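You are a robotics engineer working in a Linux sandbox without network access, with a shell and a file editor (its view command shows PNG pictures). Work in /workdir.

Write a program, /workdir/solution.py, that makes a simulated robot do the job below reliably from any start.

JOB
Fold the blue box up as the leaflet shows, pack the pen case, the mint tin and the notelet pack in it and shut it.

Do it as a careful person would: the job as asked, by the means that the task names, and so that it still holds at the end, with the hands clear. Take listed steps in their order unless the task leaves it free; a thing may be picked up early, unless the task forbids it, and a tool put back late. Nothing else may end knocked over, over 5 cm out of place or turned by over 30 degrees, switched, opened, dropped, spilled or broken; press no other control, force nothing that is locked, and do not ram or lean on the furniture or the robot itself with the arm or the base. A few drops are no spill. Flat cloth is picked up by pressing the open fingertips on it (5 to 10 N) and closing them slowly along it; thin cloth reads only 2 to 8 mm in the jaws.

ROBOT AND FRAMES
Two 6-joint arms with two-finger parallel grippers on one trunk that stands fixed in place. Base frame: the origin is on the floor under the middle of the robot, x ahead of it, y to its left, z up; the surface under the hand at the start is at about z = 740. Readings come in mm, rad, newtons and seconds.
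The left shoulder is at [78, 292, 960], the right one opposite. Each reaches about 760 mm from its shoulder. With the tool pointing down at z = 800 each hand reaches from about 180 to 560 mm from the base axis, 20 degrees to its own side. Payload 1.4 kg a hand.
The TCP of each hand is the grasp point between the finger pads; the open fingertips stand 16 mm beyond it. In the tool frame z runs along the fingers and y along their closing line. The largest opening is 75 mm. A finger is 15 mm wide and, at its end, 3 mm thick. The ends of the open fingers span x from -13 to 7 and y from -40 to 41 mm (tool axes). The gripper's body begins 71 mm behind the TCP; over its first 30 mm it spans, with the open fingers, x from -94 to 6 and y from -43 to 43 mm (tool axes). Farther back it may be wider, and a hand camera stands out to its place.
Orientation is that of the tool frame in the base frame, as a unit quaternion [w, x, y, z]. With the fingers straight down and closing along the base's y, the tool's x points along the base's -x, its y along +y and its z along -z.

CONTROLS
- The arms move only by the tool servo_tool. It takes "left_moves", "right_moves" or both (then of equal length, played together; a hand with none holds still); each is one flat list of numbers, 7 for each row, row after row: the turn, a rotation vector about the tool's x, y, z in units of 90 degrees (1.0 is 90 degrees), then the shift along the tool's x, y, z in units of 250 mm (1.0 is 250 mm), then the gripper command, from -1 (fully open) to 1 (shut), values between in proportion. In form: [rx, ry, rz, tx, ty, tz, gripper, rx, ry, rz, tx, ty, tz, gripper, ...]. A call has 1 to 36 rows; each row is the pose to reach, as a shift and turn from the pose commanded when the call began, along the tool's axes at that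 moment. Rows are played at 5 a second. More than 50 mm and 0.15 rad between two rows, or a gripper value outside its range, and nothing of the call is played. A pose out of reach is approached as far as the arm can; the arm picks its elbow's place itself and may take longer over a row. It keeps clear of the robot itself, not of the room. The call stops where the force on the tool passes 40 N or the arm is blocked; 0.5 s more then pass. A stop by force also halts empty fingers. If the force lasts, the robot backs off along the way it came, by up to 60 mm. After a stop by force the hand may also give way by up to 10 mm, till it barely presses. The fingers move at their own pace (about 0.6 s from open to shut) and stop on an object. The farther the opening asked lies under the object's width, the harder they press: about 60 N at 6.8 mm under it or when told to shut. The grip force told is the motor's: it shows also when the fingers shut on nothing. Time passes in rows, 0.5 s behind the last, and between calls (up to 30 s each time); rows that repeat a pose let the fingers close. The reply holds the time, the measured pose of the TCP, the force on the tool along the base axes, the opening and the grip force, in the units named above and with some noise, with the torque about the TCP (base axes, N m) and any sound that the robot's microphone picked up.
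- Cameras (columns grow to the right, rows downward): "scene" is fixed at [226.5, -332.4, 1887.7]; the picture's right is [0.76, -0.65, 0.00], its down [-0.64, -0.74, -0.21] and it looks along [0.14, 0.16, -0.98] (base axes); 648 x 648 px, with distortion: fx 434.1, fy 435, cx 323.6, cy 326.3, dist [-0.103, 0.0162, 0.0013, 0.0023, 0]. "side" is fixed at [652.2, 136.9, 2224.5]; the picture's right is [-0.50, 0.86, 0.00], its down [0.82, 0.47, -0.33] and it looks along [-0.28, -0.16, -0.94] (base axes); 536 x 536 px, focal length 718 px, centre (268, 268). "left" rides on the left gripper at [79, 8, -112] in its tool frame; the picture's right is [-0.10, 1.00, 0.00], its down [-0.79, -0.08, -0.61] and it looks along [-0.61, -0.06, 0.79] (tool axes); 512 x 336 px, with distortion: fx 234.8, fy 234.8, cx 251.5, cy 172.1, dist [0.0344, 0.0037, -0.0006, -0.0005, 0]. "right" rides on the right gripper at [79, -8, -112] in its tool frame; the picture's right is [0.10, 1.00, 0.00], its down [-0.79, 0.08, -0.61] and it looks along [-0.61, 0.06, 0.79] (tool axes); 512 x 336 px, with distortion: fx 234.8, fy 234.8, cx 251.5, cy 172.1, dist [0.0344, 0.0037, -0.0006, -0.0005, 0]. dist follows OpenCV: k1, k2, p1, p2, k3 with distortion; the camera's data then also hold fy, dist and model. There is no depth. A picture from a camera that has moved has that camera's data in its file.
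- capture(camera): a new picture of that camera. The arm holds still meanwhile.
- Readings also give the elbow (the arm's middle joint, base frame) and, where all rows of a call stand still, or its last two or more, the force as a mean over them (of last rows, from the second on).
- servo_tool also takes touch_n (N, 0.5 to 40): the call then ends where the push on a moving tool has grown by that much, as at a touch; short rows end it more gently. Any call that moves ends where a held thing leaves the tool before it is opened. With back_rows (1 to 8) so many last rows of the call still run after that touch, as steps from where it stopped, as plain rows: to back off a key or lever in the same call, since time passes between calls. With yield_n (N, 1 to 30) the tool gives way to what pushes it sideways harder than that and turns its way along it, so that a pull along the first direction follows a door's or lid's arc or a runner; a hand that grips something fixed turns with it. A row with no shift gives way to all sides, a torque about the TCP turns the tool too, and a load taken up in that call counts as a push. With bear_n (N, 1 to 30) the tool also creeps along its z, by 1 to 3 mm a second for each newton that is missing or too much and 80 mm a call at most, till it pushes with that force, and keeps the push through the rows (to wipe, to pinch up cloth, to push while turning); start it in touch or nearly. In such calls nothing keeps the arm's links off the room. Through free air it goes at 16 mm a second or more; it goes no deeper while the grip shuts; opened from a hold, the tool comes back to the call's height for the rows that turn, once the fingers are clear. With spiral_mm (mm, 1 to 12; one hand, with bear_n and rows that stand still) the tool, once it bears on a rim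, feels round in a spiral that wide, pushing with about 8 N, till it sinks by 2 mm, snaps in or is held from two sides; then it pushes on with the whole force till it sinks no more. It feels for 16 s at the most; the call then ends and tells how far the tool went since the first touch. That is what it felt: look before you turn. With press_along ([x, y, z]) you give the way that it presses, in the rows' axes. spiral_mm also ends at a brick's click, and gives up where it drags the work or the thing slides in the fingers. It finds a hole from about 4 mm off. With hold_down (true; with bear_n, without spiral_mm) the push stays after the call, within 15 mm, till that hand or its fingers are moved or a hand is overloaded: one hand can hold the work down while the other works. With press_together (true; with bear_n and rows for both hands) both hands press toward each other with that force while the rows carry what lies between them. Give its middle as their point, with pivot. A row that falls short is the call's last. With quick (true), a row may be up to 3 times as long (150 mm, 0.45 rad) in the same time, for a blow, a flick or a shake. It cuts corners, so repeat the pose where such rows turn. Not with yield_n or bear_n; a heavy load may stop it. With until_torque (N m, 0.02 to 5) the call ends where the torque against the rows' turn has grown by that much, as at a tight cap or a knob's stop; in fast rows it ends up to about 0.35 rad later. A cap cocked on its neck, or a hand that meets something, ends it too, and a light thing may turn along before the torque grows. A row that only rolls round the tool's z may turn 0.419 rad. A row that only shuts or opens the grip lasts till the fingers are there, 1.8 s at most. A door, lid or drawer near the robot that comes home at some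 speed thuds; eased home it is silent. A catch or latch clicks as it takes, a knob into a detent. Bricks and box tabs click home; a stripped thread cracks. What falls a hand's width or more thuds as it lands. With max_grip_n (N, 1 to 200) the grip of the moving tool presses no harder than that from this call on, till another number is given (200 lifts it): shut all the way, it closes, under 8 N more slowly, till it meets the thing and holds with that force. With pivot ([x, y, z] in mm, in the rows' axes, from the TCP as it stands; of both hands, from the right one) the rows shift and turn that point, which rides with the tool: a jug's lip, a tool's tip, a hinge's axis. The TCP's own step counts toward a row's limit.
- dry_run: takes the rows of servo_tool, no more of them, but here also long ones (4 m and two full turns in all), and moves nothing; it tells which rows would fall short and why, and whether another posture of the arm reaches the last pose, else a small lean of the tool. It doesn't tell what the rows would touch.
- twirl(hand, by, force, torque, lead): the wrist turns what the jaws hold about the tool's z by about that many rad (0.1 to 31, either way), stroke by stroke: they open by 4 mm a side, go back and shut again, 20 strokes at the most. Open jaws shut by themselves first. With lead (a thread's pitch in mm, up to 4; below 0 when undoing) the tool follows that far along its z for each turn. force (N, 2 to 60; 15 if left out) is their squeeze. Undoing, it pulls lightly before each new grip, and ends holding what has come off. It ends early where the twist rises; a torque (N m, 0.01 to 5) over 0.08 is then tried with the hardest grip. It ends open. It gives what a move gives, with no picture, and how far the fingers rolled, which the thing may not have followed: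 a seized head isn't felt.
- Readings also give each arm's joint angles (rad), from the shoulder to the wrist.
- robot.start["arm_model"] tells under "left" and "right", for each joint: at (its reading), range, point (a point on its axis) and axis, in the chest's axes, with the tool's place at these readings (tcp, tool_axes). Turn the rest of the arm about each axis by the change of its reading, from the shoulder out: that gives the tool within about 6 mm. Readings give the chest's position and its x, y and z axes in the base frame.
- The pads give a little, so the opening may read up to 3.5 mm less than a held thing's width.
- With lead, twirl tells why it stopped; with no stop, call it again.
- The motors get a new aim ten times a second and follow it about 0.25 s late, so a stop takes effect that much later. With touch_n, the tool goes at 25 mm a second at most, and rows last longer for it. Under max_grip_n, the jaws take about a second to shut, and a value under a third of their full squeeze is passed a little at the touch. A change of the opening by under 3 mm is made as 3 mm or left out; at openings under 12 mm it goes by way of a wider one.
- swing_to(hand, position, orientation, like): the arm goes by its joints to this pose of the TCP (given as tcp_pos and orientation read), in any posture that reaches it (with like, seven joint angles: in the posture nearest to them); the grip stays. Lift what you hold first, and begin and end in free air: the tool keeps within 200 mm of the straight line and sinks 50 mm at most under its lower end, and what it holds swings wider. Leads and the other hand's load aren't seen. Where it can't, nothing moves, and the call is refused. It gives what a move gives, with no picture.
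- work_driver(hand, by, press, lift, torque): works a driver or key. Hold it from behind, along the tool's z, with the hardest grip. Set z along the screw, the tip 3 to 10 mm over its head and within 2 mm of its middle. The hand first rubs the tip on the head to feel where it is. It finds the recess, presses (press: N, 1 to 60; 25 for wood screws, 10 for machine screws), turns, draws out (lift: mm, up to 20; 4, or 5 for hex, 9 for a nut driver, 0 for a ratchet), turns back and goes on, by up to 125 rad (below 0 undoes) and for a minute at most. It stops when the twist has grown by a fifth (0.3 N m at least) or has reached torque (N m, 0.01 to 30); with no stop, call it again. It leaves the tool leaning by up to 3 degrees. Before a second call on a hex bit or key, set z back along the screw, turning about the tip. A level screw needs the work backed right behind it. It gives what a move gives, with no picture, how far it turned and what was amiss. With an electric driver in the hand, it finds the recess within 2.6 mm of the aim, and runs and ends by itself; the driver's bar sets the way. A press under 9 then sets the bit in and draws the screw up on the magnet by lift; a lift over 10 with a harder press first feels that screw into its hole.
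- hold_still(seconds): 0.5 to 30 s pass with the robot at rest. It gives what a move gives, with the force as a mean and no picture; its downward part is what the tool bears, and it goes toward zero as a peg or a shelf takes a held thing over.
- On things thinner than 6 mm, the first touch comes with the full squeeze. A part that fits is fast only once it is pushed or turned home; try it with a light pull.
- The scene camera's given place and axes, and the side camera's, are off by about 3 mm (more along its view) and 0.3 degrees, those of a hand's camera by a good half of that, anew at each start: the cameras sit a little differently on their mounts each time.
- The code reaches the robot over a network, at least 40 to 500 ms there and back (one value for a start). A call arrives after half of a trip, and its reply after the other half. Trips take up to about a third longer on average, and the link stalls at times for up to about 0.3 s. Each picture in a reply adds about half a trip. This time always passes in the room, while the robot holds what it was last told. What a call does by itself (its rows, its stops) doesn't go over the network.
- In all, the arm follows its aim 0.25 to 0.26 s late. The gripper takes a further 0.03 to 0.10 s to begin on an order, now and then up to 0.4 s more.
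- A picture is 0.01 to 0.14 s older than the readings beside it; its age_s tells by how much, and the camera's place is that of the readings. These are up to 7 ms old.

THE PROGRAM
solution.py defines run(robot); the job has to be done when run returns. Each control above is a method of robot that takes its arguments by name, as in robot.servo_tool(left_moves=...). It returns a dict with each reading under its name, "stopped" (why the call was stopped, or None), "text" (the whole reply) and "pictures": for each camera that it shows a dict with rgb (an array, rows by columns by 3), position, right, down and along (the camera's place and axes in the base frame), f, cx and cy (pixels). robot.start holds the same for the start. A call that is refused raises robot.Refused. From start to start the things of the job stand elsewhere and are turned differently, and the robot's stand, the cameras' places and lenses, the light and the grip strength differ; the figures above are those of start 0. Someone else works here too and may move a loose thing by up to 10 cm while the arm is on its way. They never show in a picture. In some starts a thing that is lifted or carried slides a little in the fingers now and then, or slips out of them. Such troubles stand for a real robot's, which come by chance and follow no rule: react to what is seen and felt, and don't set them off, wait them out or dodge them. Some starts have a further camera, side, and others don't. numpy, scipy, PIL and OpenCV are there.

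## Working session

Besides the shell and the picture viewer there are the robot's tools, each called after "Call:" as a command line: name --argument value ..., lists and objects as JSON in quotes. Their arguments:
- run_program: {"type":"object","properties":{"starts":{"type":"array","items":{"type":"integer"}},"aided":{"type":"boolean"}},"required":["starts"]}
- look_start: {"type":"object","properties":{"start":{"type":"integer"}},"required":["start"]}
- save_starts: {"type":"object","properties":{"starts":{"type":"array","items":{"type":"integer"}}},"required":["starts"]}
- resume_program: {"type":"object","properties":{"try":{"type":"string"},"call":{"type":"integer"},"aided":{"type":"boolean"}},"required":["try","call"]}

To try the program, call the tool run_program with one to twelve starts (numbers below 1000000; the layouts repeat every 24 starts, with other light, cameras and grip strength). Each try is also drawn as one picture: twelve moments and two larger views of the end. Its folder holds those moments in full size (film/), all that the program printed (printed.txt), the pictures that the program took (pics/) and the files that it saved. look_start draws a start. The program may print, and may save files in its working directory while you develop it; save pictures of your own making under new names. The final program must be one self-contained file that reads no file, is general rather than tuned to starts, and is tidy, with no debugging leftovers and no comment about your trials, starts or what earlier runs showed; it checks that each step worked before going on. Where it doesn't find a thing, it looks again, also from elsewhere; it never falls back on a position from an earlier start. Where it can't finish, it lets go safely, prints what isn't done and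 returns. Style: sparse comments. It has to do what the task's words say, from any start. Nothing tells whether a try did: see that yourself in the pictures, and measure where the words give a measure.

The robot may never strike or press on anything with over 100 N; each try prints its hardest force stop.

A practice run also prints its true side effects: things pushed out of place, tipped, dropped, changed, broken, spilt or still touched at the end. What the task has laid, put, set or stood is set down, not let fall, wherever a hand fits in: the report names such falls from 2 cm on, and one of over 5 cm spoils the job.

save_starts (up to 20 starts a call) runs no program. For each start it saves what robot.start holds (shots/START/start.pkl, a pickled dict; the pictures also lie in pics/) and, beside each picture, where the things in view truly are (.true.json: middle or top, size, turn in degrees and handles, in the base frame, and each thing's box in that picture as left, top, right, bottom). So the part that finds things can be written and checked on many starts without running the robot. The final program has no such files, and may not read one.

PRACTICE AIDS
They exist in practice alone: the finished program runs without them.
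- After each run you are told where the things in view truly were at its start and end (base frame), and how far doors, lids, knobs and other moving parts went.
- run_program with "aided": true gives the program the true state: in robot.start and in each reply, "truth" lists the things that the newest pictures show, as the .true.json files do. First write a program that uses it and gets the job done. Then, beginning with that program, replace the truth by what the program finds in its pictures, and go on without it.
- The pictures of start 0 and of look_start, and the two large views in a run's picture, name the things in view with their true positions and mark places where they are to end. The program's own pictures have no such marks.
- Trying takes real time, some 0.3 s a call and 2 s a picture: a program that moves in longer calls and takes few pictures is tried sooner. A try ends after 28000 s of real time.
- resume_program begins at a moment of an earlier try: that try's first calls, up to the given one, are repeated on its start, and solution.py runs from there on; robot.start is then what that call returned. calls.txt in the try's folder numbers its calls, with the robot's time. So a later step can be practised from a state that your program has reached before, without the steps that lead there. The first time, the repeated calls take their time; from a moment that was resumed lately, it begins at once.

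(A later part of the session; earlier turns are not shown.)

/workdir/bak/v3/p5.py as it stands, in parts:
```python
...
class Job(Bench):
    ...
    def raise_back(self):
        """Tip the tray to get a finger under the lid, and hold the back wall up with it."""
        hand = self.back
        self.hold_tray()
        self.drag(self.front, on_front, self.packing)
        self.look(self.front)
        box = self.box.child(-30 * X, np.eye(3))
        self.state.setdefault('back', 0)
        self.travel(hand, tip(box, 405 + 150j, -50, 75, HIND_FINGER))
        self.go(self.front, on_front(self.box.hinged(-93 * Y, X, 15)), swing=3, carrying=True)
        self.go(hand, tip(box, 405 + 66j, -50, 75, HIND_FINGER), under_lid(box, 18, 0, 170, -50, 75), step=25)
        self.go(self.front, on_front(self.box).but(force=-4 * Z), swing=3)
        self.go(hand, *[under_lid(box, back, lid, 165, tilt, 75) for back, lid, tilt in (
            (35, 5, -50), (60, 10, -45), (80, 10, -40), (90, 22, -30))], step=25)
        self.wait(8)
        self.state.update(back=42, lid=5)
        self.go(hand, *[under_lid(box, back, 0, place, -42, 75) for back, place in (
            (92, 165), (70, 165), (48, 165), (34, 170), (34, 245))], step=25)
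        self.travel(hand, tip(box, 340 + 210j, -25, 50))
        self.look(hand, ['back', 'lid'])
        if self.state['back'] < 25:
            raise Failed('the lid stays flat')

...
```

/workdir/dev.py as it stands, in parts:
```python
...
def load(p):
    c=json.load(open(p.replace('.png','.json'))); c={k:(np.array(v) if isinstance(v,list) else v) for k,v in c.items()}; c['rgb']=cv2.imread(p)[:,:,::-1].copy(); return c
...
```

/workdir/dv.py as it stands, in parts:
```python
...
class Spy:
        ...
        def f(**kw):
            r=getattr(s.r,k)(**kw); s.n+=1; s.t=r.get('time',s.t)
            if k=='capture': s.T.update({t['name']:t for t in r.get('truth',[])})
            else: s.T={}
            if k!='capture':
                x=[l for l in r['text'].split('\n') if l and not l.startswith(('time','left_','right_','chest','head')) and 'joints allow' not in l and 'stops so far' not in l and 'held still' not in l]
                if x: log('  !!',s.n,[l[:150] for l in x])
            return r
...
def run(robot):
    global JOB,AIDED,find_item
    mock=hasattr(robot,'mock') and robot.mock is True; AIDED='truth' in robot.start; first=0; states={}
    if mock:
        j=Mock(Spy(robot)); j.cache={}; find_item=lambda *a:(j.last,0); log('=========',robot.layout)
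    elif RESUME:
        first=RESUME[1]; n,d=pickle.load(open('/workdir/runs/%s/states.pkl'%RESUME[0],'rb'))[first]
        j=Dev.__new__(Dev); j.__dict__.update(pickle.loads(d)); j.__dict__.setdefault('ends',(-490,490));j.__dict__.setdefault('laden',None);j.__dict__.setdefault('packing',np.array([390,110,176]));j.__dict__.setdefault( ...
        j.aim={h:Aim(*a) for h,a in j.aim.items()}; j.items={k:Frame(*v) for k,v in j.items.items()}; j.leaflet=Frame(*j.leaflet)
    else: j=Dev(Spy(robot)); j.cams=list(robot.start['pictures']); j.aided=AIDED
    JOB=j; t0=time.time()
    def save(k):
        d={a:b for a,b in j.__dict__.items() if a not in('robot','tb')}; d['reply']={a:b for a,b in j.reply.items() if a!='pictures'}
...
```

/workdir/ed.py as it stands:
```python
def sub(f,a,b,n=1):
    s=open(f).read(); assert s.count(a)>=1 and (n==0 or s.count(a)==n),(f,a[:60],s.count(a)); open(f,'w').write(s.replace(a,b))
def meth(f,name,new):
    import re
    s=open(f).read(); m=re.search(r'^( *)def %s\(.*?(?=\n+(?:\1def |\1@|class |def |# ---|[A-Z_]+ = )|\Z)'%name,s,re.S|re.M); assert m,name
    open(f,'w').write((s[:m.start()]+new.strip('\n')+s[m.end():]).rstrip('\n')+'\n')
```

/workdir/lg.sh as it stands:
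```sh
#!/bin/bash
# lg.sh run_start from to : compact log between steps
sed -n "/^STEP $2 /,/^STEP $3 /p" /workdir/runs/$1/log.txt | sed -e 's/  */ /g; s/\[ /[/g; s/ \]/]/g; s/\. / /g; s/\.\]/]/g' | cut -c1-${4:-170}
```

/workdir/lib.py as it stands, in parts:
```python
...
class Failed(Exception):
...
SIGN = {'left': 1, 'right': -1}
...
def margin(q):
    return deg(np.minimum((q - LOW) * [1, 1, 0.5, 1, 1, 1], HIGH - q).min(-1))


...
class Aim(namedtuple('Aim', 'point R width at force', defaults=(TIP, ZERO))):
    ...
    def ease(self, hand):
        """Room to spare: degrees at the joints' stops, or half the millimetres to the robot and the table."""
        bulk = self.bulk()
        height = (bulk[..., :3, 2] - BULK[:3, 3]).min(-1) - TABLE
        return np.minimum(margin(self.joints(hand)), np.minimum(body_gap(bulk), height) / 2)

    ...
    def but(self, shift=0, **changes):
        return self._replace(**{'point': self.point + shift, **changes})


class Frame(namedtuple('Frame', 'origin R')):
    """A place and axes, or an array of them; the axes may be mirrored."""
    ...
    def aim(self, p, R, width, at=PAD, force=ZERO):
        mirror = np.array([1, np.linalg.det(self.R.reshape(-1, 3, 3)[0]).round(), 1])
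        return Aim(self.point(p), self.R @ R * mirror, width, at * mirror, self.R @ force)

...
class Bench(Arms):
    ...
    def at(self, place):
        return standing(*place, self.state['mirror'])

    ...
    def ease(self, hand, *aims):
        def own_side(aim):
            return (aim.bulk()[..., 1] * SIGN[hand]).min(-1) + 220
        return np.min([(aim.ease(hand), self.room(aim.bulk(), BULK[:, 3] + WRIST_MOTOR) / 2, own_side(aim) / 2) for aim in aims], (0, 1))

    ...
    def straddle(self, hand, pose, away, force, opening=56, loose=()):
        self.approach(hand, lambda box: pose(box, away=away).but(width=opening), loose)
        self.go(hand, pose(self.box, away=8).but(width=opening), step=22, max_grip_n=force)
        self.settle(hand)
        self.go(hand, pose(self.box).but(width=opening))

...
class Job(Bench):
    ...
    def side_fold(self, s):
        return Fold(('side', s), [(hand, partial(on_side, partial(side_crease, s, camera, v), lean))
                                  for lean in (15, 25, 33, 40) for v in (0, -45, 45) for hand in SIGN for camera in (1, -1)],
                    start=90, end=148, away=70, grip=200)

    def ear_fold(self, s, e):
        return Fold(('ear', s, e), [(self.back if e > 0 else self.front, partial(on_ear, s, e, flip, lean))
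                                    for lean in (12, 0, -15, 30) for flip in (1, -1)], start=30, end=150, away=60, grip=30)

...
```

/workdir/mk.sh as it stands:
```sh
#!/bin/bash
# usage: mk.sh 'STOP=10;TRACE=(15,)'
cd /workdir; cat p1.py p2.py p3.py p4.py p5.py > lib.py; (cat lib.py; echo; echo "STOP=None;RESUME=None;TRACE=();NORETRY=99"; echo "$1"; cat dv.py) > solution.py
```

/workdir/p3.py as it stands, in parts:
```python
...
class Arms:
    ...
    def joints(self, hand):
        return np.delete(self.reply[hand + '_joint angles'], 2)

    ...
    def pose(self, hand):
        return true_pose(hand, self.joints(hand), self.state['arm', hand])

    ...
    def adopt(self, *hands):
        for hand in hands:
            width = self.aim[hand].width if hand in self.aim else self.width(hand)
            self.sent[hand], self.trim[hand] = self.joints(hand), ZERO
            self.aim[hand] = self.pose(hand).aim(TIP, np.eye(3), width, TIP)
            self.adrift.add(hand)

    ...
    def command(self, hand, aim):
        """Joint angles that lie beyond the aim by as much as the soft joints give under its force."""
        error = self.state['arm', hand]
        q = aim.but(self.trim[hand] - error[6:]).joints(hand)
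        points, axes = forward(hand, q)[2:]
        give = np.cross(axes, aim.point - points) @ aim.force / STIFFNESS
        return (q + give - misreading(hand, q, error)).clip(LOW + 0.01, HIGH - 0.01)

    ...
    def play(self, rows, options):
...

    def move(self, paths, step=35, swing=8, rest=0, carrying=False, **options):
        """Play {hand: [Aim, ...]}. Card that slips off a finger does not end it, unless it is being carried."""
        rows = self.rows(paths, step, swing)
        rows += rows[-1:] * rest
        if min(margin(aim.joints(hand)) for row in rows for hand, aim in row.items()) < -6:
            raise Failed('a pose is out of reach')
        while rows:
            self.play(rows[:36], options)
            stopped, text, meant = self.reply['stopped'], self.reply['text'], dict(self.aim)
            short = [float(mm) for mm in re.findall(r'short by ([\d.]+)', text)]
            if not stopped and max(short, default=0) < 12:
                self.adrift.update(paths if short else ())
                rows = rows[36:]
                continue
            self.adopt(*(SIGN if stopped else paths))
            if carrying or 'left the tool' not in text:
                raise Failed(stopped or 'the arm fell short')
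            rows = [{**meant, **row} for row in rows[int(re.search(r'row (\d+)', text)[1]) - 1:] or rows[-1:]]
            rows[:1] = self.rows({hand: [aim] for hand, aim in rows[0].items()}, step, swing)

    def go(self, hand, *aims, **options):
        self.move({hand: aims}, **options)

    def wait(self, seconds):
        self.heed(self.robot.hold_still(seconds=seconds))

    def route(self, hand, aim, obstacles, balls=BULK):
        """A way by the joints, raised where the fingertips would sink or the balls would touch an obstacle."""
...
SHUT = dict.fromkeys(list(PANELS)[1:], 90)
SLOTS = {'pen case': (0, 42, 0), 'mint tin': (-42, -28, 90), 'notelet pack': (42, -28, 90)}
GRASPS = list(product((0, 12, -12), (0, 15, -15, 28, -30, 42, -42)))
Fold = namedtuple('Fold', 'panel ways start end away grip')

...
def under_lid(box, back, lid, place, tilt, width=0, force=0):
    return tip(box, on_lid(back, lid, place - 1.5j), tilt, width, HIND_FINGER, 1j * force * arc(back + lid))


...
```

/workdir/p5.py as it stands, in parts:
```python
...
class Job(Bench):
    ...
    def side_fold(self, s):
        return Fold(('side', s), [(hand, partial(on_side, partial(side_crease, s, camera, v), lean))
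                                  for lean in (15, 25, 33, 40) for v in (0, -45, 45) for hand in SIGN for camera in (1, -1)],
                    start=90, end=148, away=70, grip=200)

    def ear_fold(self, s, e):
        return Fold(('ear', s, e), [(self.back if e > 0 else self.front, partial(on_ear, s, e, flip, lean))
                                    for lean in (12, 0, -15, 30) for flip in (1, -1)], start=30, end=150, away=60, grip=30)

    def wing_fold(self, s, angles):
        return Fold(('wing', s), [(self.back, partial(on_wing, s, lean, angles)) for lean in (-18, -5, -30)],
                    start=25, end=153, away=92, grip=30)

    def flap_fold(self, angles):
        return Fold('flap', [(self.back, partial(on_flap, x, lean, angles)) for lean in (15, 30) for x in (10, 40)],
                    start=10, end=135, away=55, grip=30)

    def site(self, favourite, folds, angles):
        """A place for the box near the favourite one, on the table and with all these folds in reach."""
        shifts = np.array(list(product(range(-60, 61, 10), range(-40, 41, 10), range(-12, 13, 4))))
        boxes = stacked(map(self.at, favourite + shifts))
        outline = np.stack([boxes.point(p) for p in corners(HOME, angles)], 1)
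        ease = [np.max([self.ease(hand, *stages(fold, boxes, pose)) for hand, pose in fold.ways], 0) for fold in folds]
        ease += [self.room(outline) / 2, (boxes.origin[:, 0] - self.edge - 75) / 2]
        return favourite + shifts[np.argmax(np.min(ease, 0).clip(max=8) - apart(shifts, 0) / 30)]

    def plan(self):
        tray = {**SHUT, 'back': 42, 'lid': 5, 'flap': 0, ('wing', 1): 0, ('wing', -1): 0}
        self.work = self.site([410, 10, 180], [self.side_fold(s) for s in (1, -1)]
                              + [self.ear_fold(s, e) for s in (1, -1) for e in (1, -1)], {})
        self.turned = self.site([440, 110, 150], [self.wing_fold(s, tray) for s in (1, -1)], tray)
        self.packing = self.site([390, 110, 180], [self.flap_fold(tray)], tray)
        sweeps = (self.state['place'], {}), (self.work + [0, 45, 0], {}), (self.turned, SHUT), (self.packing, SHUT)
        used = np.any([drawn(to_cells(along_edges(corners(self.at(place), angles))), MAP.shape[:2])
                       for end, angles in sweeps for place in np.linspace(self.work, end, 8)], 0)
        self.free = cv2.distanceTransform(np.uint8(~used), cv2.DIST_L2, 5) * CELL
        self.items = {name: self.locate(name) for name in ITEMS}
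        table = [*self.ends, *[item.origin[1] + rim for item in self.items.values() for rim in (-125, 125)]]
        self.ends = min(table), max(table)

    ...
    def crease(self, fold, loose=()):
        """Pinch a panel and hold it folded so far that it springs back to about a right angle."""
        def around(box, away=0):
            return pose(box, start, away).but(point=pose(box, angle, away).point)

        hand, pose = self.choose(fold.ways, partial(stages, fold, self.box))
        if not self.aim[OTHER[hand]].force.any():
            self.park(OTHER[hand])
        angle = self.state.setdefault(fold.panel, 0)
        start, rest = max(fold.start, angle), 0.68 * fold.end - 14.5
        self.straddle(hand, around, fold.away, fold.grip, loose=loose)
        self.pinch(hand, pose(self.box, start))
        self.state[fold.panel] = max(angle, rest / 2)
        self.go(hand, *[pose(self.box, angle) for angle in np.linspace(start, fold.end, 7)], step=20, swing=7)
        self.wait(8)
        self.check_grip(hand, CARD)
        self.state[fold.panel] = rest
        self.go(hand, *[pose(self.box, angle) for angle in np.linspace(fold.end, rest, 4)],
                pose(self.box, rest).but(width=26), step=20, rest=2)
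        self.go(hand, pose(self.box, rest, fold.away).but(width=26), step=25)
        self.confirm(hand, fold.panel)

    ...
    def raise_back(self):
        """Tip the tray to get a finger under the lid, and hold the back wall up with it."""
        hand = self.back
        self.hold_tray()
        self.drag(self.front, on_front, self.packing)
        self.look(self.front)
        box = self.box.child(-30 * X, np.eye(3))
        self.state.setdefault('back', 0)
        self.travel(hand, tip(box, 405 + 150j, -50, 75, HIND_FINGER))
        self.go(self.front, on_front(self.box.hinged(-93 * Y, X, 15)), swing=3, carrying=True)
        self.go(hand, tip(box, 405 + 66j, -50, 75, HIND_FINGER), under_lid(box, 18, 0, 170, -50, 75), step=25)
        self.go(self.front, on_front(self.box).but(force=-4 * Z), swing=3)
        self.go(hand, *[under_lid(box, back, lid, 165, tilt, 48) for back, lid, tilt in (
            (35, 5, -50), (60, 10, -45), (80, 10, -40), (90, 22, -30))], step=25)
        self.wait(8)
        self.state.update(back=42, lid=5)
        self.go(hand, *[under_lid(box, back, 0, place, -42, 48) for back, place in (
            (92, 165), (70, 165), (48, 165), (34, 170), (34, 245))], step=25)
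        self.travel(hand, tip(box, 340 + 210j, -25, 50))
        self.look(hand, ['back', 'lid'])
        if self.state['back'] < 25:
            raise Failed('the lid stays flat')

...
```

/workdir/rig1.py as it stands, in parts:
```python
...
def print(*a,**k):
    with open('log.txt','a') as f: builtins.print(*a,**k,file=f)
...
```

```bash
cd /workdir && cat > e2.py <<'E'
from ed import *
sub('p3.py',"(0, 15, -15, 28, -30, 42, -42)","(0, 15, -15, 28, -30, 42)")
sub('p3.py',"'panel ways start end away grip'","'panel ways lies start end away grip'")
meth('p3.py','stages','''
def around(pose, start, angle, box, away=0):
    """The jaws round a panel that lies at `angle`, already turned as for `start`."""
    return pose(box, start, away).but(point=pose(box, angle, away).point)


def stages(fold, box, pose):
    return ([around(pose, fold.start, fold.lies, box, away) for away in (0, fold.away)] + [pose(box, 85, fold.away)]
            + [pose(box, angle) for angle in np.linspace(fold.start, fold.end, 5)])
''')
meth('p3.py','move','''
    def move(self, paths, step=35, swing=8, rest=0, carrying=False, **options):
        """Play {hand: [Aim, ...]}. Card that slips off a finger does not end it, unless it is being carried."""
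        rows, short = self.rows(paths, step, swing), 0
        rows += rows[-1:] * rest
        if min(margin(aim.joints(hand)) for row in rows for hand, aim in row.items()) < -6:
            raise Failed('a pose is out of reach')
        while rows:
            self.play(rows[:36], options)
            stopped, text = self.reply['stopped'], self.reply['text']
            played = min(36, len(rows), *map(int, re.findall(r'(?:stopped in|can:) row (\\d+)', text)))
            last, rows = rows[played - 1], rows[played:]
            if stopped:
                meant = {**self.aim, **last}
                self.adopt(*SIGN)
                if carrying or 'left the tool' not in text:
                    raise Failed(stopped)
                self.move({hand: [aim] for hand, aim in meant.items()}, step, swing)
            for distance in re.findall(r'short by ([\\d.]+)', text) * (not stopped):
                short += float(distance)
                if short > 13:
                    self.adopt(*last)
                    raise Failed('the arm fell short')
                self.aim.update(last)
                self.sent.update({hand: self.command(hand, aim) for hand, aim in last.items()})
                self.adrift.update(last)
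''')
sub('p5.py',"start=90, end=148","lies=70, start=90, end=148")
sub('p5.py',"for flip in (1, -1)], start=30, end=150","for flip in (1, -1)],\n                    lies=-6, start=30, end=150")
sub('p5.py',"start=25, end=153","lies=0, start=25, end=153")
sub('p5.py',"start=10, end=135","lies=0, start=10, end=135")
sub('p5.py',"""        def around(box, away=0):
            return pose(box, start, away).but(point=pose(box, angle, away).point)

""","")
sub('p5.py',"self.straddle(hand, around, fold.away","self.straddle(hand, partial(around, pose, start, angle), fold.away")
sub('p5.py',"range(-12, 13, 4)","range(-16, 17, 4)")
sub('p5.py',"tray = {**SHUT, 'back': 42,","tray = {**SHUT, 'back': 41,")
sub('p5.py',"self.turned = self.site([440, 110, 150], [self.wing_fold(s, tray) for s in (1, -1)], tray)","self.turned = self.site([440, 110, 154], [self.wing_fold(s, {**tray, 'back': back})\n                                                  for s in (1, -1) for back in (38, 43)], tray)")
sub('p5.py',"under_lid(box, back, 0, place, -42, 48)","under_lid(box, back, 0, place, -42, 75)")
sub('p5.py',"self.state.update(back=42, lid=5)","self.state.update(back=41, lid=5)")
E
python3 e2.py; ./mk.sh ''; time python3 mock.py all >/dev/null 2>&1; cut -c1-150 /tmp/mock/log.txt | grep -v "^   look\|  put \|END ok" | sed 's/edge.*//' | tr '\n' ' ' | sed 's/=========/\n/g; s/  */ /g'
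```

```text
 0 plan [390 10 176] [440 120 158] 
 1 LOW 0 ['survey', 'find_box', 'park'] -27.6 4.5 left plan [390 10 176] [440 120 158] 
 2 plan [390 10 176] [440 120 158] 
 3 plan [390 10 176] [440 120 158] 
 4 plan [390 10 176] [440 120 158] 
 5 plan [390 10 176] [440 120 158] drawn 
 6 plan [390 10 176] [440 120 158] 
 7 plan [390 10 176] [440 120 158] 
 8 plan [380 0 188] [400 150 170] LOW 3 ['put', 'travel', 'go'] 0.7 28.2 left 
 9 plan [390 10 176] [440 120 158] tight 5 5.6 right [1, -1, -75] 
 10 plan [390 10 176] [440 120 158] 
 11 plan [390 10 176] [440 120 158] 
 12 plan [410 10 172] [440 120 158] drawn 
 13 plan [390 10 176] [440 120 158] 
 14 plan [390 10 176] [440 120 158] 
 15 plan [410 10 172] [440 120 158] drawn 
 16 LOW 0 ['survey', 'find_box', 'park'] -1.8 18.4 left plan [390 10 176] [440 120 158] LOW 19 ['inspect', 'travel', 'go'] 0.3 25.4 right 
 17 plan [390 10 176] [440 120 158] 
 18 plan [390 10 176] [440 120 158] 
 19 plan [390 10 176] [440 120 158] 
 20 plan [370 10 172] [440 120 158] 
 21 plan [390 10 176] [440 120 158] 
 22 plan [390 10 176] [430 110 162] 
 23 plan [390 10 176] [440 120 158] 
real	4m23.272s
user	4m22.708s
sys	0m0.768s
```

```bash
cd /workdir && cat > q5.py <<'E'
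import pickle,numpy as np
from lib import *
np.set_printoptions(precision=1,suppress=True,linewidth=200)
for run in ('062_start12','062_start44','062_start8','062_start7'):
  n,d=pickle.load(open('runs/%s/states.pkl'%run,'rb'))[10]
  j=Job.__new__(Job); j.__dict__.update(pickle.loads(d)); j.leaflet=Frame(*j.leaflet)
  for tag,p in [('is',j.state['place'])]+[(str(s),j.work+s) for s in ([0,0,0],[15,0,0],[-15,0,0],[0,15,0],[0,-15,0],[0,0,5],[0,0,-5])]:
    print(run,tag,[round(max(float(j.ease(h,*stages(f,j.at(p),q))) for h,q in f.ways)) for f in [j.side_fold(s) for s in (1,-1)]+[j.ear_fold(s,e) for e in (1,-1) for s in (1,-1)]])
E
python3 q5.py;  for d in runs/06[12]_start*; do echo -n "$(grep -h plan $d/log.txt | cut -c8-20) $(./lg.sh ${d#runs/} 7 8 | grep look | head -1 | grep -o '\[[^]]*\]' | head -1) | "; done
```

```text
062_start12 is [10, 11, 16, 14, 39, 16]
062_start12 [0, 0, 0] [10, 13, 19, 17, 35, 15]
062_start12 [15, 0, 0] [5, 10, 19, 13, 38, 12]
062_start12 [-15, 0, 0] [10, 15, 21, 20, 35, 18]
062_start12 [0, 15, 0] [10, 11, 16, 15, 35, 18]
062_start12 [0, -15, 0] [10, 14, 22, 19, 35, 12]
062_start12 [0, 0, 5] [5, 10, 25, 15, 34, 15]
062_start12 [0, 0, -5] [10, 15, 18, 16, 39, 15]
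062_start44 is [12, 15, 10, 14, 28, 23]
062_start44 [0, 0, 0] [14, 15, 12, 14, 29, 23]
062_start44 [15, 0, 0] [15, 10, 18, 11, 36, 20]
062_start44 [-15, 0, 0] [11, 20, 4, 13, 24, 25]
062_start44 [0, 15, 0] [14, 14, 12, 13, 29, 25]
062_start44 [0, -15, 0] [14, 15, 12, 16, 29, 20]
062_start44 [0, 0, 5] [12, 15, 18, 11, 26, 23]
062_start44 [0, 0, -5] [13, 15, 6, 10, 32, 23]
062_start8 is [10, 15, 36, 19, 23, 14]
062_start8 [0, 0, 0] [10, 15, 35, 19, 25, 16]
062_start8 [15, 0, 0] [10, 15, 34, 17, 23, 12]
062_start8 [-15, 0, 0] [13, 18, 28, 22, 19, 19]
062_start8 [0, 15, 0] [10, 16, 35, 17, 27, 15]
062_start8 [0, -15, 0] [10, 15, 35, 22, 23, 17]
062_start8 [0, 0, 5] [15, 18, 35, 20, 17, 15]
062_start8 [0, 0, -5] [10, 15, 32, 19, 25, 16]
062_start7 is [10, 15, 23, 21, 35, 20]
062_start7 [0, 0, 0] [9, 15, 23, 20, 37, 19]
062_start7 [15, 0, 0] [5, 11, 23, 16, 35, 16]
062_start7 [-15, 0, 0] [10, 15, 25, 22, 30, 22]
062_start7 [0, 15, 0] [9, 13, 20, 18, 37, 22]
062_start7 [0, -15, 0] [8, 15, 24, 22, 34, 17]
062_start7 [0, 0, 5] [5, 15, 29, 18, 30, 21]
062_start7 [0, 0, -5] [10, 15, 22, 18, 36, 19]
[390  10 176]  | [390  10 176] [381 16.2 173.8] | [390  10 176] [391.4 11.6 174.9] | [390  10 176] [393.4 11.8 176.5] | [390  10 176] [395.4 19.8 176.5] | [390  10 176] [388 13 175.1] | [390  10 176] [386 9.2 176.3] | [390  10 176] [388 11.6 175.6] | [390  10 176] [374 18.4 176.8] | [390  10 176] [401 23.2 177.2] | [390  10 176] [390.2 15.6 176.2] | [390  10 176] [384 7.4 176.2] | [390  10 176]  | [410  10 172] [416.6 25.2 171.6] | [390  10 176] [392.6 -4.6 178.5] | [390  10 176] [399.4 9.8 174.8] | [390  10 176] [398 19.2 175.1] | [390  10 176] [399.8 20.2 177] | [390  10 176] [393.6 5 175.9] | [390  10 176] [382 12.6 176.2] | [360   0 168] [362.8 0 167.2] | [390  10 176] [380 11.4 175.6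] | [390  10 176] [387 13 175.7] | [380   0 188] [388.6 -8 187.8] | 
```

```bash
cd /workdir && mkdir -p bak/v4 && cp p?.py dv.py bak/v4/ && ./mk.sh ''
```

```text
(no output)
```

Call:
run_program --starts '[34,32,36,68,24,25,26,27,28,30,39,43]'

```text
start 34: the program ran to its end; ended at 1270 s after 857 calls; force stops 3, the hardest at 40 N; side effects: none; picture: runs/063_start34/film.png
truly, at the start (base frame, mm): blue box middle [388.0, -163.0, 741.0], turned -2.0 degrees; pen case middle [312.0, -443.0, 750.0], turned 175.0 degrees; blue box inside top [389.0, -162.0, 743.0], turned -2.0 degrees; mint tin middle [451.0, 451.0, 750.0], turned -70.0 degrees; notelet pack middle [189.0, 62.0, 749.0], turned -164.0 degrees; blue box left lid wing middle [286.0, 70.0, 741.0], turned to 0.0 degrees (shut 90.0, open 0.0); blue box left back ear middle [272.0, -44.0, 741.0], turned to 0.0 degrees (shut 90.0, open 0.0); blue box lid middle [396.0, 63.0, 741.0], turned to 0.0 degrees (shut 90.0, open 0.0); blue box back wall middle [392.0, -48.0, 741.0], turned to -0.0 degrees (shut 90.0, open 0.0); blue box left side middle [268.0, -159.0, 741.0], turned to 0.0 degrees (shut 90.0, open 0.0); blue box lid flap middle [400.0, 169.0, 741.0], turned to 0.0 degrees (shut 90.0, open 0.0); blue box left front ear middle [264.0, -277.0, 741.0], turned to -0.0 degrees (shut 90.0, open 0.0); blue box front wall middle [385.0, -279.0, 741.0], turned to -0.0 degrees (shut 90.0, open 0.0); blue box wall top middle [384.0, -306.0, 741.0], turned to -0.0 degrees (shut 90.0, open 0.0); blue box right lid wing middle [507.0, 62.0, 741.0], turned to 0.0 degrees (shut 90.0, open 0.0); blue box inner wall middle [383.0, -333.0, 741.0], turned to 0.0 degrees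 (shut 90.0, open 0.0)
truly, at the end (base frame, mm): blue box middle [400.0, -114.0, 741.0], turned 0.0 degrees; pen case middle [398.0, -153.0, 753.0], turned -180.0 degrees; blue box inside top [400.0, -113.0, 743.0], turned 0.0 degrees; mint tin middle [441.0, -78.0, 753.0], turned 90.0 degrees; notelet pack middle [358.0, -79.0, 752.0], turned 89.0 degrees; blue box left front ear middle [333.0, -203.0, 766.0], turned to 89.6 degrees (shut 90.0, open 0.0); blue box wall top middle [400.0, -203.0, 790.0], turned to 84.8 degrees (shut 90.0, open 0.0); blue box front wall middle [400.0, -206.0, 766.0], turned to 89.4 degrees (shut 90.0, open 0.0); blue box inner wall middle [400.0, -199.0, 767.0], turned to 94.3 degrees (shut 90.0, open 0.0); blue box lid flap middle [400.0, -194.0, 763.0], turned to 85.1 degrees (shut 90.0, open 0.0); blue box left side middle [303.0, -114.0, 766.0], turned to 89.6 degrees (shut 90.0, open 0.0); blue box left lid wing middle [307.0, -110.0, 767.0], turned to 87.9 degrees (shut 90.0, open 0.0); blue box right front ear middle [467.0, -203.0, 766.0], turned to 89.6 degrees (shut 90.0, open 0.0); blue box lid middle [400.0, -107.0, 786.0], turned to 94.6 degrees (shut 90.0, open 0.0); blue box left back ear middle [330.0, -26.0, 766.0], turned to 89.5 degrees (shut 90.0, open 0.0); blue box right lid wing middle [493.0, -110.0, 767.0], turned to 88.2 degrees (shut 90.0, open 0.0)
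truly, parts that move: blue box left lid wing turns from 90 (shut) to 0 (open) degrees: 0 at the start, 0 to 148.3 on the way, 87.9 at the end; blue box left back ear turns from 90 (shut) to 0 (open) degrees: 0 at the start, -15.3 to 148.9 on the way, 89.5 at the end; blue box lid turns from 90 (shut) to 0 (open) degrees: 0 at the start, -0.5 to 94.6 on the way, 94.6 at the end; blue box back wall turns from 90 (shut) to 0 (open) degrees: -0 at the start, -1.9 to 90.5 on the way, 87.5 at the end; blue box left side turns from 90 (shut) to 0 (open) degrees: 0 at the start, 0 to 143.1 on the way, 89.6 at the end; blue box lid flap turns from 90 (shut) to 0 (open) degrees: 0 at the start, -16.3 to 133.1 on the way, 85.1 at the end; blue box left front ear turns from 90 (shut) to 0 (open) degrees: -0 at the start, -14.8 to 149.5 on the way, 89.6 at the end; blue box front wall turns from 90 (shut) to 0 (open) degrees: -0 at the start, -0.3 to 90.6 on the way, 89.4 at the end

start 32: the program ran to its end; ended at 587 s after 311 calls; force stops 1, the hardest at 40 N; side effects: welcome is still touched; welcome front is still touched; welcome inner is still touched; picture: runs/063_start32/film.png
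truly, at the start (base frame, mm): blue box middle [351.0, -58.0, 741.0], turned 169.0 degrees; pen case middle [472.0, -530.0, 750.0], turned 20.0 degrees; blue box inside top [350.0, -60.0, 743.0], turned 169.0 degrees; mint tin middle [452.0, 183.0, 750.0], turned 99.0 degrees; notelet pack middle [306.0, 255.0, 749.0], turned -45.0 degrees; blue box back wall middle [329.0, -172.0, 741.0], turned to -0.0 degrees (shut 90.0, open 0.0); blue box lid middle [308.0, -280.0, 741.0], turned to 0.0 degrees (shut 90.0, open 0.0); blue box left back ear middle [447.0, -194.0, 741.0], turned to 0.0 degrees (shut 90.0, open 0.0); blue box right front ear middle [255.0, 80.0, 741.0], turned to -0.0 degrees (shut 90.0, open 0.0); blue box left lid wing middle [416.0, -304.0, 741.0], turned to 0.0 degrees (shut 90.0, open 0.0); blue box right back ear middle [211.0, -148.0, 741.0], turned to 0.0 degrees (shut 90.0, open 0.0); blue box right side middle [232.0, -35.0, 741.0], turned to 0.0 degrees (shut 90.0, open 0.0); blue box front wall middle [373.0, 56.0, 741.0], turned to -0.0 degrees (shut 90.0, open 0.0); blue box wall top middle [378.0, 82.0, 741.0], turned to -0.0 degrees (shut 90.0, open 0.0); blue box right lid wing middle [199.0, -262.0, 741.0], turned to 0.0 degrees (shut 90.0, open 0.0); blue box inner wall middle [383.0, 109.0, 741.0], turned to 0.0 degrees (shut 90.0, open 0.0)
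truly, at the end (base frame, mm): blue box middle [380.0, -15.0, 741.0], turned -172.0 degrees; pen case middle [472.0, -530.0, 750.0], turned 20.0 degrees; blue box inside top [380.0, -17.0, 743.0], turned -172.0 degrees; mint tin middle [502.0, 295.0, 750.0], turned -179.0 degrees; notelet pack middle [262.0, 315.0, 749.0], turned -90.0 degrees; blue box wall top middle [368.0, 72.0, 789.0], turned to 97.8 degrees (shut 90.0, open 0.0); blue box inner wall middle [370.0, 56.0, 769.0], turned to 47.7 degrees (shut 90.0, open 0.0); blue box front wall middle [368.0, 76.0, 766.0], turned to 90.6 degrees (shut 90.0, open 0.0); blue box right front ear middle [302.0, 63.0, 765.0], turned to 92.0 degrees (shut 90.0, open 0.0); blue box back wall middle [395.0, -130.0, 742.0], turned to 0.0 degrees (shut 90.0, open 0.0); blue box right back ear middle [323.0, -112.0, 765.0], turned to 88.2 degrees (shut 90.0, open 0.0); blue box left front ear middle [435.0, 80.0, 765.0], turned to 91.8 degrees (shut 90.0, open 0.0); blue box left back ear middle [460.0, -94.0, 765.0], turned to 88.5 degrees (shut 90.0, open 0.0); blue box right side middle [284.0, -28.0, 766.0], turned to 90.5 degrees (shut 90.0, open 0.0); blue box left side middle [475.0, -2.0, 766.0], turned to 90.4 degrees (shut 90.0, open 0.0); blue box lid middle [410.0, -239.0, 742.0], turned to -0.0 degrees (shut 90.0, open 0.0)
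truly, parts that move: blue box back wall turns from 90 (shut) to 0 (open) degrees: -0 at the start, -0.7 to 0.4 on the way, 0 at the end; blue box lid turns from 90 (shut) to 0 (open) degrees: 0 at the start, -0.1 to 0.2 on the way, -0 at the end; blue box left back ear turns from 90 (shut) to 0 (open) degrees: 0 at the start, -24.7 to 149.9 on the way, 88.5 at the end; blue box right front ear turns from 90 (shut) to 0 (open) degrees: -0 at the start, -14.7 to 149.3 on the way, 92 at the end; blue box left lid wing turns from 90 (shut) to 0 (open) degrees: 0 at the start, 0 to 0.3 on the way, 0.2 at the end; blue box right back ear turns from 90 (shut) to 0 (open) degrees: 0 at the start, -15 to 149.5 on the way, 88.2 at the end; blue box right side turns from 90 (shut) to 0 (open) degrees: 0 at the start, 0 to 143 on the way, 90.5 at the end; blue box front wall turns from 90 (shut) to 0 (open) degrees: -0 at the start, -0.1 to 90.6 on the way, 90.6 at the end

start 36: the program ran to its end; ended at 564 s after 335 calls; force stops 0; side effects: welcome is still touched; welcome front is still touched; welcome inner is still touched; picture: runs/063_start36/film.png
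truly, at the start (base frame, mm): blue box middle [480.0, 158.0, 741.0], turned 151.0 degrees; pen case middle [509.0, -360.0, 750.0], turned -5.0 degrees; blue box inside top [479.0, 156.0, 743.0], turned 151.0 degrees; mint tin middle [693.0, 402.0, 750.0], turned 58.0 degrees; notelet pack middle [437.0, 451.0, 749.0], turned -62.0 degrees; blue box right lid wing middle [272.0, 11.0, 741.0], turned to 0.0 degrees (shut 90.0, open 0.0); blue box lid middle [370.0, -40.0, 741.0], turned to -0.0 degrees (shut 90.0, open 0.0); blue box lid flap middle [319.0, -133.0, 741.0], turned to 0.0 degrees (shut 90.0, open 0.0); blue box right back ear middle [319.0, 115.0, 741.0], turned to 0.0 degrees (shut 90.0, open 0.0); blue box right side middle [375.0, 216.0, 741.0], turned to 0.0 degrees (shut 90.0, open 0.0); blue box back wall middle [424.0, 57.0, 741.0], turned to -0.0 degrees (shut 90.0, open 0.0); blue box right front ear middle [432.0, 319.0, 741.0], turned to -0.0 degrees (shut 90.0, open 0.0); blue box left lid wing middle [466.0, -97.0, 741.0], turned to 0.0 degrees (shut 90.0, open 0.0); blue box left back ear middle [530.0, -1.0, 741.0], turned to 0.0 degrees (shut 90.0, open 0.0); blue box front wall middle [536.0, 259.0, 741.0], turned to -0.0 degrees (shut 90.0, open 0.0); blue box wall top middle [550.0, 283.0, 741.0], turned to -0.0 degrees (shut 90.0, open 0.0)
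truly, at the end (base frame, mm): blue box middle [414.0, 20.0, 741.0], turned 173.0 degrees; pen case middle [500.0, -376.0, 750.0], turned 30.0 degrees; blue box inside top [414.0, 18.0, 743.0], turned 173.0 degrees; mint tin middle [560.0, 422.0, 750.0], turned 6.0 degrees; notelet pack middle [437.0, 451.0, 749.0], turned -62.0 degrees; blue box inner wall middle [423.0, 94.0, 767.0], turned to 57.9 degrees (shut 90.0, open 0.0); blue box front wall middle [425.0, 110.0, 766.0], turned to 90.5 degrees (shut 90.0, open 0.0); blue box wall top middle [425.0, 107.0, 789.0], turned to 97.8 degrees (shut 90.0, open 0.0); blue box right front ear middle [358.0, 115.0, 765.0], turned to 91.4 degrees (shut 90.0, open 0.0); blue box back wall middle [400.0, -95.0, 742.0], turned to 0.0 degrees (shut 90.0, open 0.0); blue box right back ear middle [335.0, -60.0, 765.0], turned to 88.9 degrees (shut 90.0, open 0.0); blue box left front ear middle [491.0, 99.0, 765.0], turned to 91.3 degrees (shut 90.0, open 0.0); blue box left back ear middle [472.0, -78.0, 765.0], turned to 85.2 degrees (shut 90.0, open 0.0); blue box right side middle [319.0, 31.0, 766.0], turned to 90.5 degrees (shut 90.0, open 0.0); blue box left side middle [510.0, 8.0, 766.0], turned to 90.4 degrees (shut 90.0, open 0.0); blue box lid middle [387.0, -205.0, 742.0], turned to -0.0 degrees (shut 90.0, open 0.0)
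truly, parts that move: blue box right lid wing turns from 90 (shut) to 0 (open) degrees: 0 at the start, 0 to 0 on the way, -0 at the end; blue box lid turns from 90 (shut) to 0 (open) degrees: -0 at the start, -0.2 to 0.2 on the way, -0 at the end; blue box lid flap turns from 90 (shut) to 0 (open) degrees: 0 at the start, 0 to 0 on the way, 0 at the end; blue box right back ear turns from 90 (shut) to 0 (open) degrees: 0 at the start, -21.7 to 150.5 on the way, 88.9 at the end; blue box right side turns from 90 (shut) to 0 (open) degrees: 0 at the start, 0 to 143.9 on the way, 90.5 at the end; blue box back wall turns from 90 (shut) to 0 (open) degrees: -0 at the start, -0.9 to 0.6 on the way, 0 at the end; blue box right front ear turns from 90 (shut) to 0 (open) degrees: -0 at the start, -21.8 to 149.6 on the way, 91.4 at the end; blue box left lid wing turns from 90 (shut) to 0 (open) degrees: 0 at the start, 0 to 0.1 on the way, 0.1 at the end

start 68: the program ran to its end; ended at 768 s after 524 calls; force stops 2, the hardest at 40 N; side effects: welcome is still touched; welcome front is still touched; welcome inner is still touched; picture: runs/063_start68/film.png
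truly, at the start (base frame, mm): blue box middle [264.0, 14.0, 741.0], turned 179.0 degrees; pen case middle [342.0, -526.0, 750.0], turned -137.0 degrees; blue box inside top [263.0, 12.0, 743.0], turned 179.0 degrees; mint tin middle [400.0, 295.0, 750.0], turned 35.0 degrees; notelet pack middle [258.0, 317.0, 749.0], turned -81.0 degrees; blue box back wall middle [261.0, -102.0, 741.0], turned to -0.0 degrees (shut 90.0, open 0.0); blue box left back ear middle [381.0, -104.0, 741.0], turned to 0.0 degrees (shut 90.0, open 0.0); blue box lid middle [258.0, -212.0, 741.0], turned to 0.0 degrees (shut 90.0, open 0.0); blue box left lid wing middle [369.0, -218.0, 741.0], turned to 0.0 degrees (shut 90.0, open 0.0); blue box front wall middle [266.0, 130.0, 741.0], turned to -0.0 degrees (shut 90.0, open 0.0); blue box wall top middle [267.0, 157.0, 741.0], turned to -0.0 degrees (shut 90.0, open 0.0); blue box inner wall middle [268.0, 184.0, 741.0], turned to 0.0 degrees (shut 90.0, open 0.0); blue box left front ear middle [387.0, 129.0, 741.0], turned to -0.0 degrees (shut 90.0, open 0.0); blue box left side middle [384.0, 11.0, 741.0], turned to 0.0 degrees (shut 90.0, open 0.0); blue box right back ear middle [140.0, -98.0, 741.0], turned to 0.0 degrees (shut 90.0, open 0.0); blue box right lid wing middle [147.0, -213.0, 741.0], turned to 0.0 degrees (shut 90.0, open 0.0)
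truly, at the end (base frame, mm): blue box middle [376.0, -11.0, 741.0], turned 171.0 degrees; pen case middle [342.0, -526.0, 750.0], turned -137.0 degrees; blue box inside top [376.0, -13.0, 743.0], turned 171.0 degrees; mint tin middle [402.0, 319.0, 750.0], turned 0.0 degrees; notelet pack middle [258.0, 317.0, 749.0], turned -81.0 degrees; blue box wall top middle [390.0, 75.0, 789.0], turned to 98.3 degrees (shut 90.0, open 0.0); blue box inner wall middle [387.0, 55.0, 772.0], turned to 34.0 degrees (shut 90.0, open 0.0); blue box front wall middle [390.0, 79.0, 766.0], turned to 90.5 degrees (shut 90.0, open 0.0); blue box back wall middle [358.0, -126.0, 742.0], turned to 0.0 degrees (shut 90.0, open 0.0); blue box right front ear middle [323.0, 85.0, 765.0], turned to 92.3 degrees (shut 90.0, open 0.0); blue box right back ear middle [294.0, -88.0, 765.0], turned to 88.2 degrees (shut 90.0, open 0.0); blue box left front ear middle [456.0, 65.0, 765.0], turned to 91.3 degrees (shut 90.0, open 0.0); blue box left back ear middle [431.0, -110.0, 765.0], turned to 87.8 degrees (shut 90.0, open 0.0); blue box right side middle [281.0, 4.0, 766.0], turned to 90.5 degrees (shut 90.0, open 0.0); blue box left side middle [471.0, -26.0, 766.0], turned to 90.2 degrees (shut 90.0, open 0.0); blue box lid middle [341.0, -235.0, 742.0], turned to -0.0 degrees (shut 90.0, open 0.0)
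truly, parts that move: blue box back wall turns from 90 (shut) to 0 (open) degrees: -0 at the start, -0.8 to 0.4 on the way, 0 at the end; blue box left back ear turns from 90 (shut) to 0 (open) degrees: 0 at the start, -26.9 to 149 on the way, 87.8 at the end; blue box lid turns from 90 (shut) to 0 (open) degrees: 0 at the start, -0.2 to 0.1 on the way, -0 at the end; blue box left lid wing turns from 90 (shut) to 0 (open) degrees: 0 at the start, 0 to 0.4 on the way, 0.4 at the end; blue box front wall turns from 90 (shut) to 0 (open) degrees: -0 at the start, -0.1 to 90.5 on the way, 90.5 at the end; blue box wall top turns from 90 (shut) to 0 (open) degrees: -0 at the start, -0 to 98.3 on the way, 98.3 at the end; blue box inner wall turns from 90 (shut) to 0 (open) degrees: 0 at the start, 0 to 34 on the way, 34 at the end; blue box left front ear turns from 90 (shut) to 0 (open) degrees: -0 at the start, -26.4 to 148.7 on the way, 91.3 at the end

start 24: the program ran to its end; ended at 557 s after 337 calls; force stops 0; side effects: welcome is still touched; welcome front is still touched; welcome inner is still touched; picture: runs/063_start24/film.png
truly, at the start (base frame, mm): blue box middle [401.0, -12.0, 741.0], turned 161.0 degrees; pen case middle [265.0, -463.0, 750.0], turned 86.0 degrees; blue box inside top [400.0, -13.0, 743.0], turned 161.0 degrees; mint tin middle [258.0, 321.0, 750.0], turned -10.0 degrees; notelet pack middle [460.0, 296.0, 749.0], turned -165.0 degrees; blue box back wall middle [364.0, -122.0, 741.0], turned to -0.0 degrees (shut 90.0, open 0.0); blue box lid middle [329.0, -226.0, 741.0], turned to 0.0 degrees (shut 90.0, open 0.0); blue box left back ear middle [478.0, -159.0, 741.0], turned to 0.0 degrees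 (shut 90.0, open 0.0); blue box left lid wing middle [433.0, -265.0, 741.0], turned to 0.0 degrees (shut 90.0, open 0.0); blue box right back ear middle [250.0, -83.0, 741.0], turned to 0.0 degrees (shut 90.0, open 0.0); blue box right lid wing middle [223.0, -194.0, 741.0], turned to 0.0 degrees (shut 90.0, open 0.0); blue box right front ear middle [324.0, 138.0, 741.0], turned to -0.0 degrees (shut 90.0, open 0.0); blue box lid flap middle [295.0, -327.0, 741.0], turned to 0.0 degrees (shut 90.0, open 0.0); blue box left side middle [515.0, -50.0, 741.0], turned to 0.0 degrees (shut 90.0, open 0.0); blue box right side middle [287.0, 27.0, 741.0], turned to 0.0 degrees (shut 90.0, open 0.0); blue box wall top middle [447.0, 124.0, 741.0], turned to -0.0 degrees (shut 90.0, open 0.0)
truly, at the end (base frame, mm): blue box middle [370.0, 2.0, 741.0], turned 174.0 degrees; pen case middle [265.0, -463.0, 750.0], turned 86.0 degrees; blue box inside top [369.0, 0.0, 743.0], turned 174.0 degrees; mint tin middle [259.0, 320.0, 750.0], turned -90.0 degrees; notelet pack middle [465.0, 319.0, 749.0], turned -179.0 degrees; blue box inner wall middle [378.0, 75.0, 767.0], turned to 55.6 degrees (shut 90.0, open 0.0); blue box front wall middle [379.0, 92.0, 766.0], turned to 90.5 degrees (shut 90.0, open 0.0); blue box wall top middle [379.0, 89.0, 789.0], turned to 97.6 degrees (shut 90.0, open 0.0); blue box right front ear middle [312.0, 95.0, 765.0], turned to 91.8 degrees (shut 90.0, open 0.0); blue box back wall middle [357.0, -114.0, 742.0], turned to 0.1 degrees (shut 90.0, open 0.0); blue box right back ear middle [291.0, -80.0, 765.0], turned to 88.3 degrees (shut 90.0, open 0.0); blue box left front ear middle [446.0, 81.0, 765.0], turned to 91.9 degrees (shut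 90.0, open 0.0); blue box left back ear middle [429.0, -95.0, 765.0], turned to 87.4 degrees (shut 90.0, open 0.0); blue box right side middle [274.0, 12.0, 766.0], turned to 90.4 degrees (shut 90.0, open 0.0); blue box left side middle [465.0, -9.0, 766.0], turned to 90.4 degrees (shut 90.0, open 0.0); blue box lid middle [345.0, -223.0, 742.0], turned to -0.1 degrees (shut 90.0, open 0.0)
truly, parts that move: blue box back wall turns from 90 (shut) to 0 (open) degrees: -0 at the start, -0.5 to 0.3 on the way, 0.1 at the end; blue box lid turns from 90 (shut) to 0 (open) degrees: 0 at the start, -0.3 to 0.2 on the way, -0.1 at the end; blue box left back ear turns from 90 (shut) to 0 (open) degrees: 0 at the start, -23.9 to 148.5 on the way, 87.4 at the end; blue box left lid wing turns from 90 (shut) to 0 (open) degrees: 0 at the start, 0 to 0.3 on the way, 0.2 at the end; blue box right back ear turns from 90 (shut) to 0 (open) degrees: 0 at the start, -14.8 to 150.1 on the way, 88.3 at the end; blue box right lid wing turns from 90 (shut) to 0 (open) degrees: 0 at the start, 0 to 0.4 on the way, 0.4 at the end; blue box right front ear turns from 90 (shut) to 0 (open) degrees: -0 at the start, -14.5 to 149.5 on the way, 91.8 at the end; blue box lid flap turns from 90 (shut) to 0 (open) degrees: 0 at the start, 0 to 0 on the way, 0 at the end

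start 25: the program ran to its end; ended at 684 s after 382 calls; force stops 5, the hardest at 40 N; side effects: welcome is still touched; welcome front is still touched; welcome inner is still touched; picture: runs/063_start25/film.png
truly, at the start (base frame, mm): blue box middle [388.0, 49.0, 741.0], turned -172.0 degrees; pen case middle [549.0, -340.0, 750.0], turned 39.0 degrees; blue box inside top [389.0, 47.0, 743.0], turned -172.0 degrees; mint tin middle [607.0, 300.0, 750.0], turned 78.0 degrees; notelet pack middle [484.0, 392.0, 749.0], turned 128.0 degrees; blue box right back ear middle [285.0, -82.0, 741.0], turned to 0.0 degrees (shut 90.0, open 0.0); blue box right lid wing middle [311.0, -194.0, 741.0], turned to 0.0 degrees (shut 90.0, open 0.0); blue box back wall middle [404.0, -66.0, 741.0], turned to -0.0 degrees (shut 90.0, open 0.0); blue box lid middle [420.0, -175.0, 741.0], turned to 0.0 degrees (shut 90.0, open 0.0); blue box right side middle [269.0, 32.0, 741.0], turned to 0.0 degrees (shut 90.0, open 0.0); blue box lid flap middle [435.0, -280.0, 741.0], turned to 0.0 degrees (shut 90.0, open 0.0); blue box left back ear middle [524.0, -49.0, 741.0], turned to 0.0 degrees (shut 90.0, open 0.0); blue box left lid wing middle [530.0, -163.0, 741.0], turned to 0.0 degrees (shut 90.0, open 0.0); blue box left side middle [508.0, 65.0, 741.0], turned to 0.0 degrees (shut 90.0, open 0.0); blue box right front ear middle [253.0, 148.0, 741.0], turned to -0.0 degrees (shut 90.0, open 0.0); blue box front wall middle [372.0, 163.0, 741.0], turned to -0.0 degrees (shut 90.0, open 0.0)
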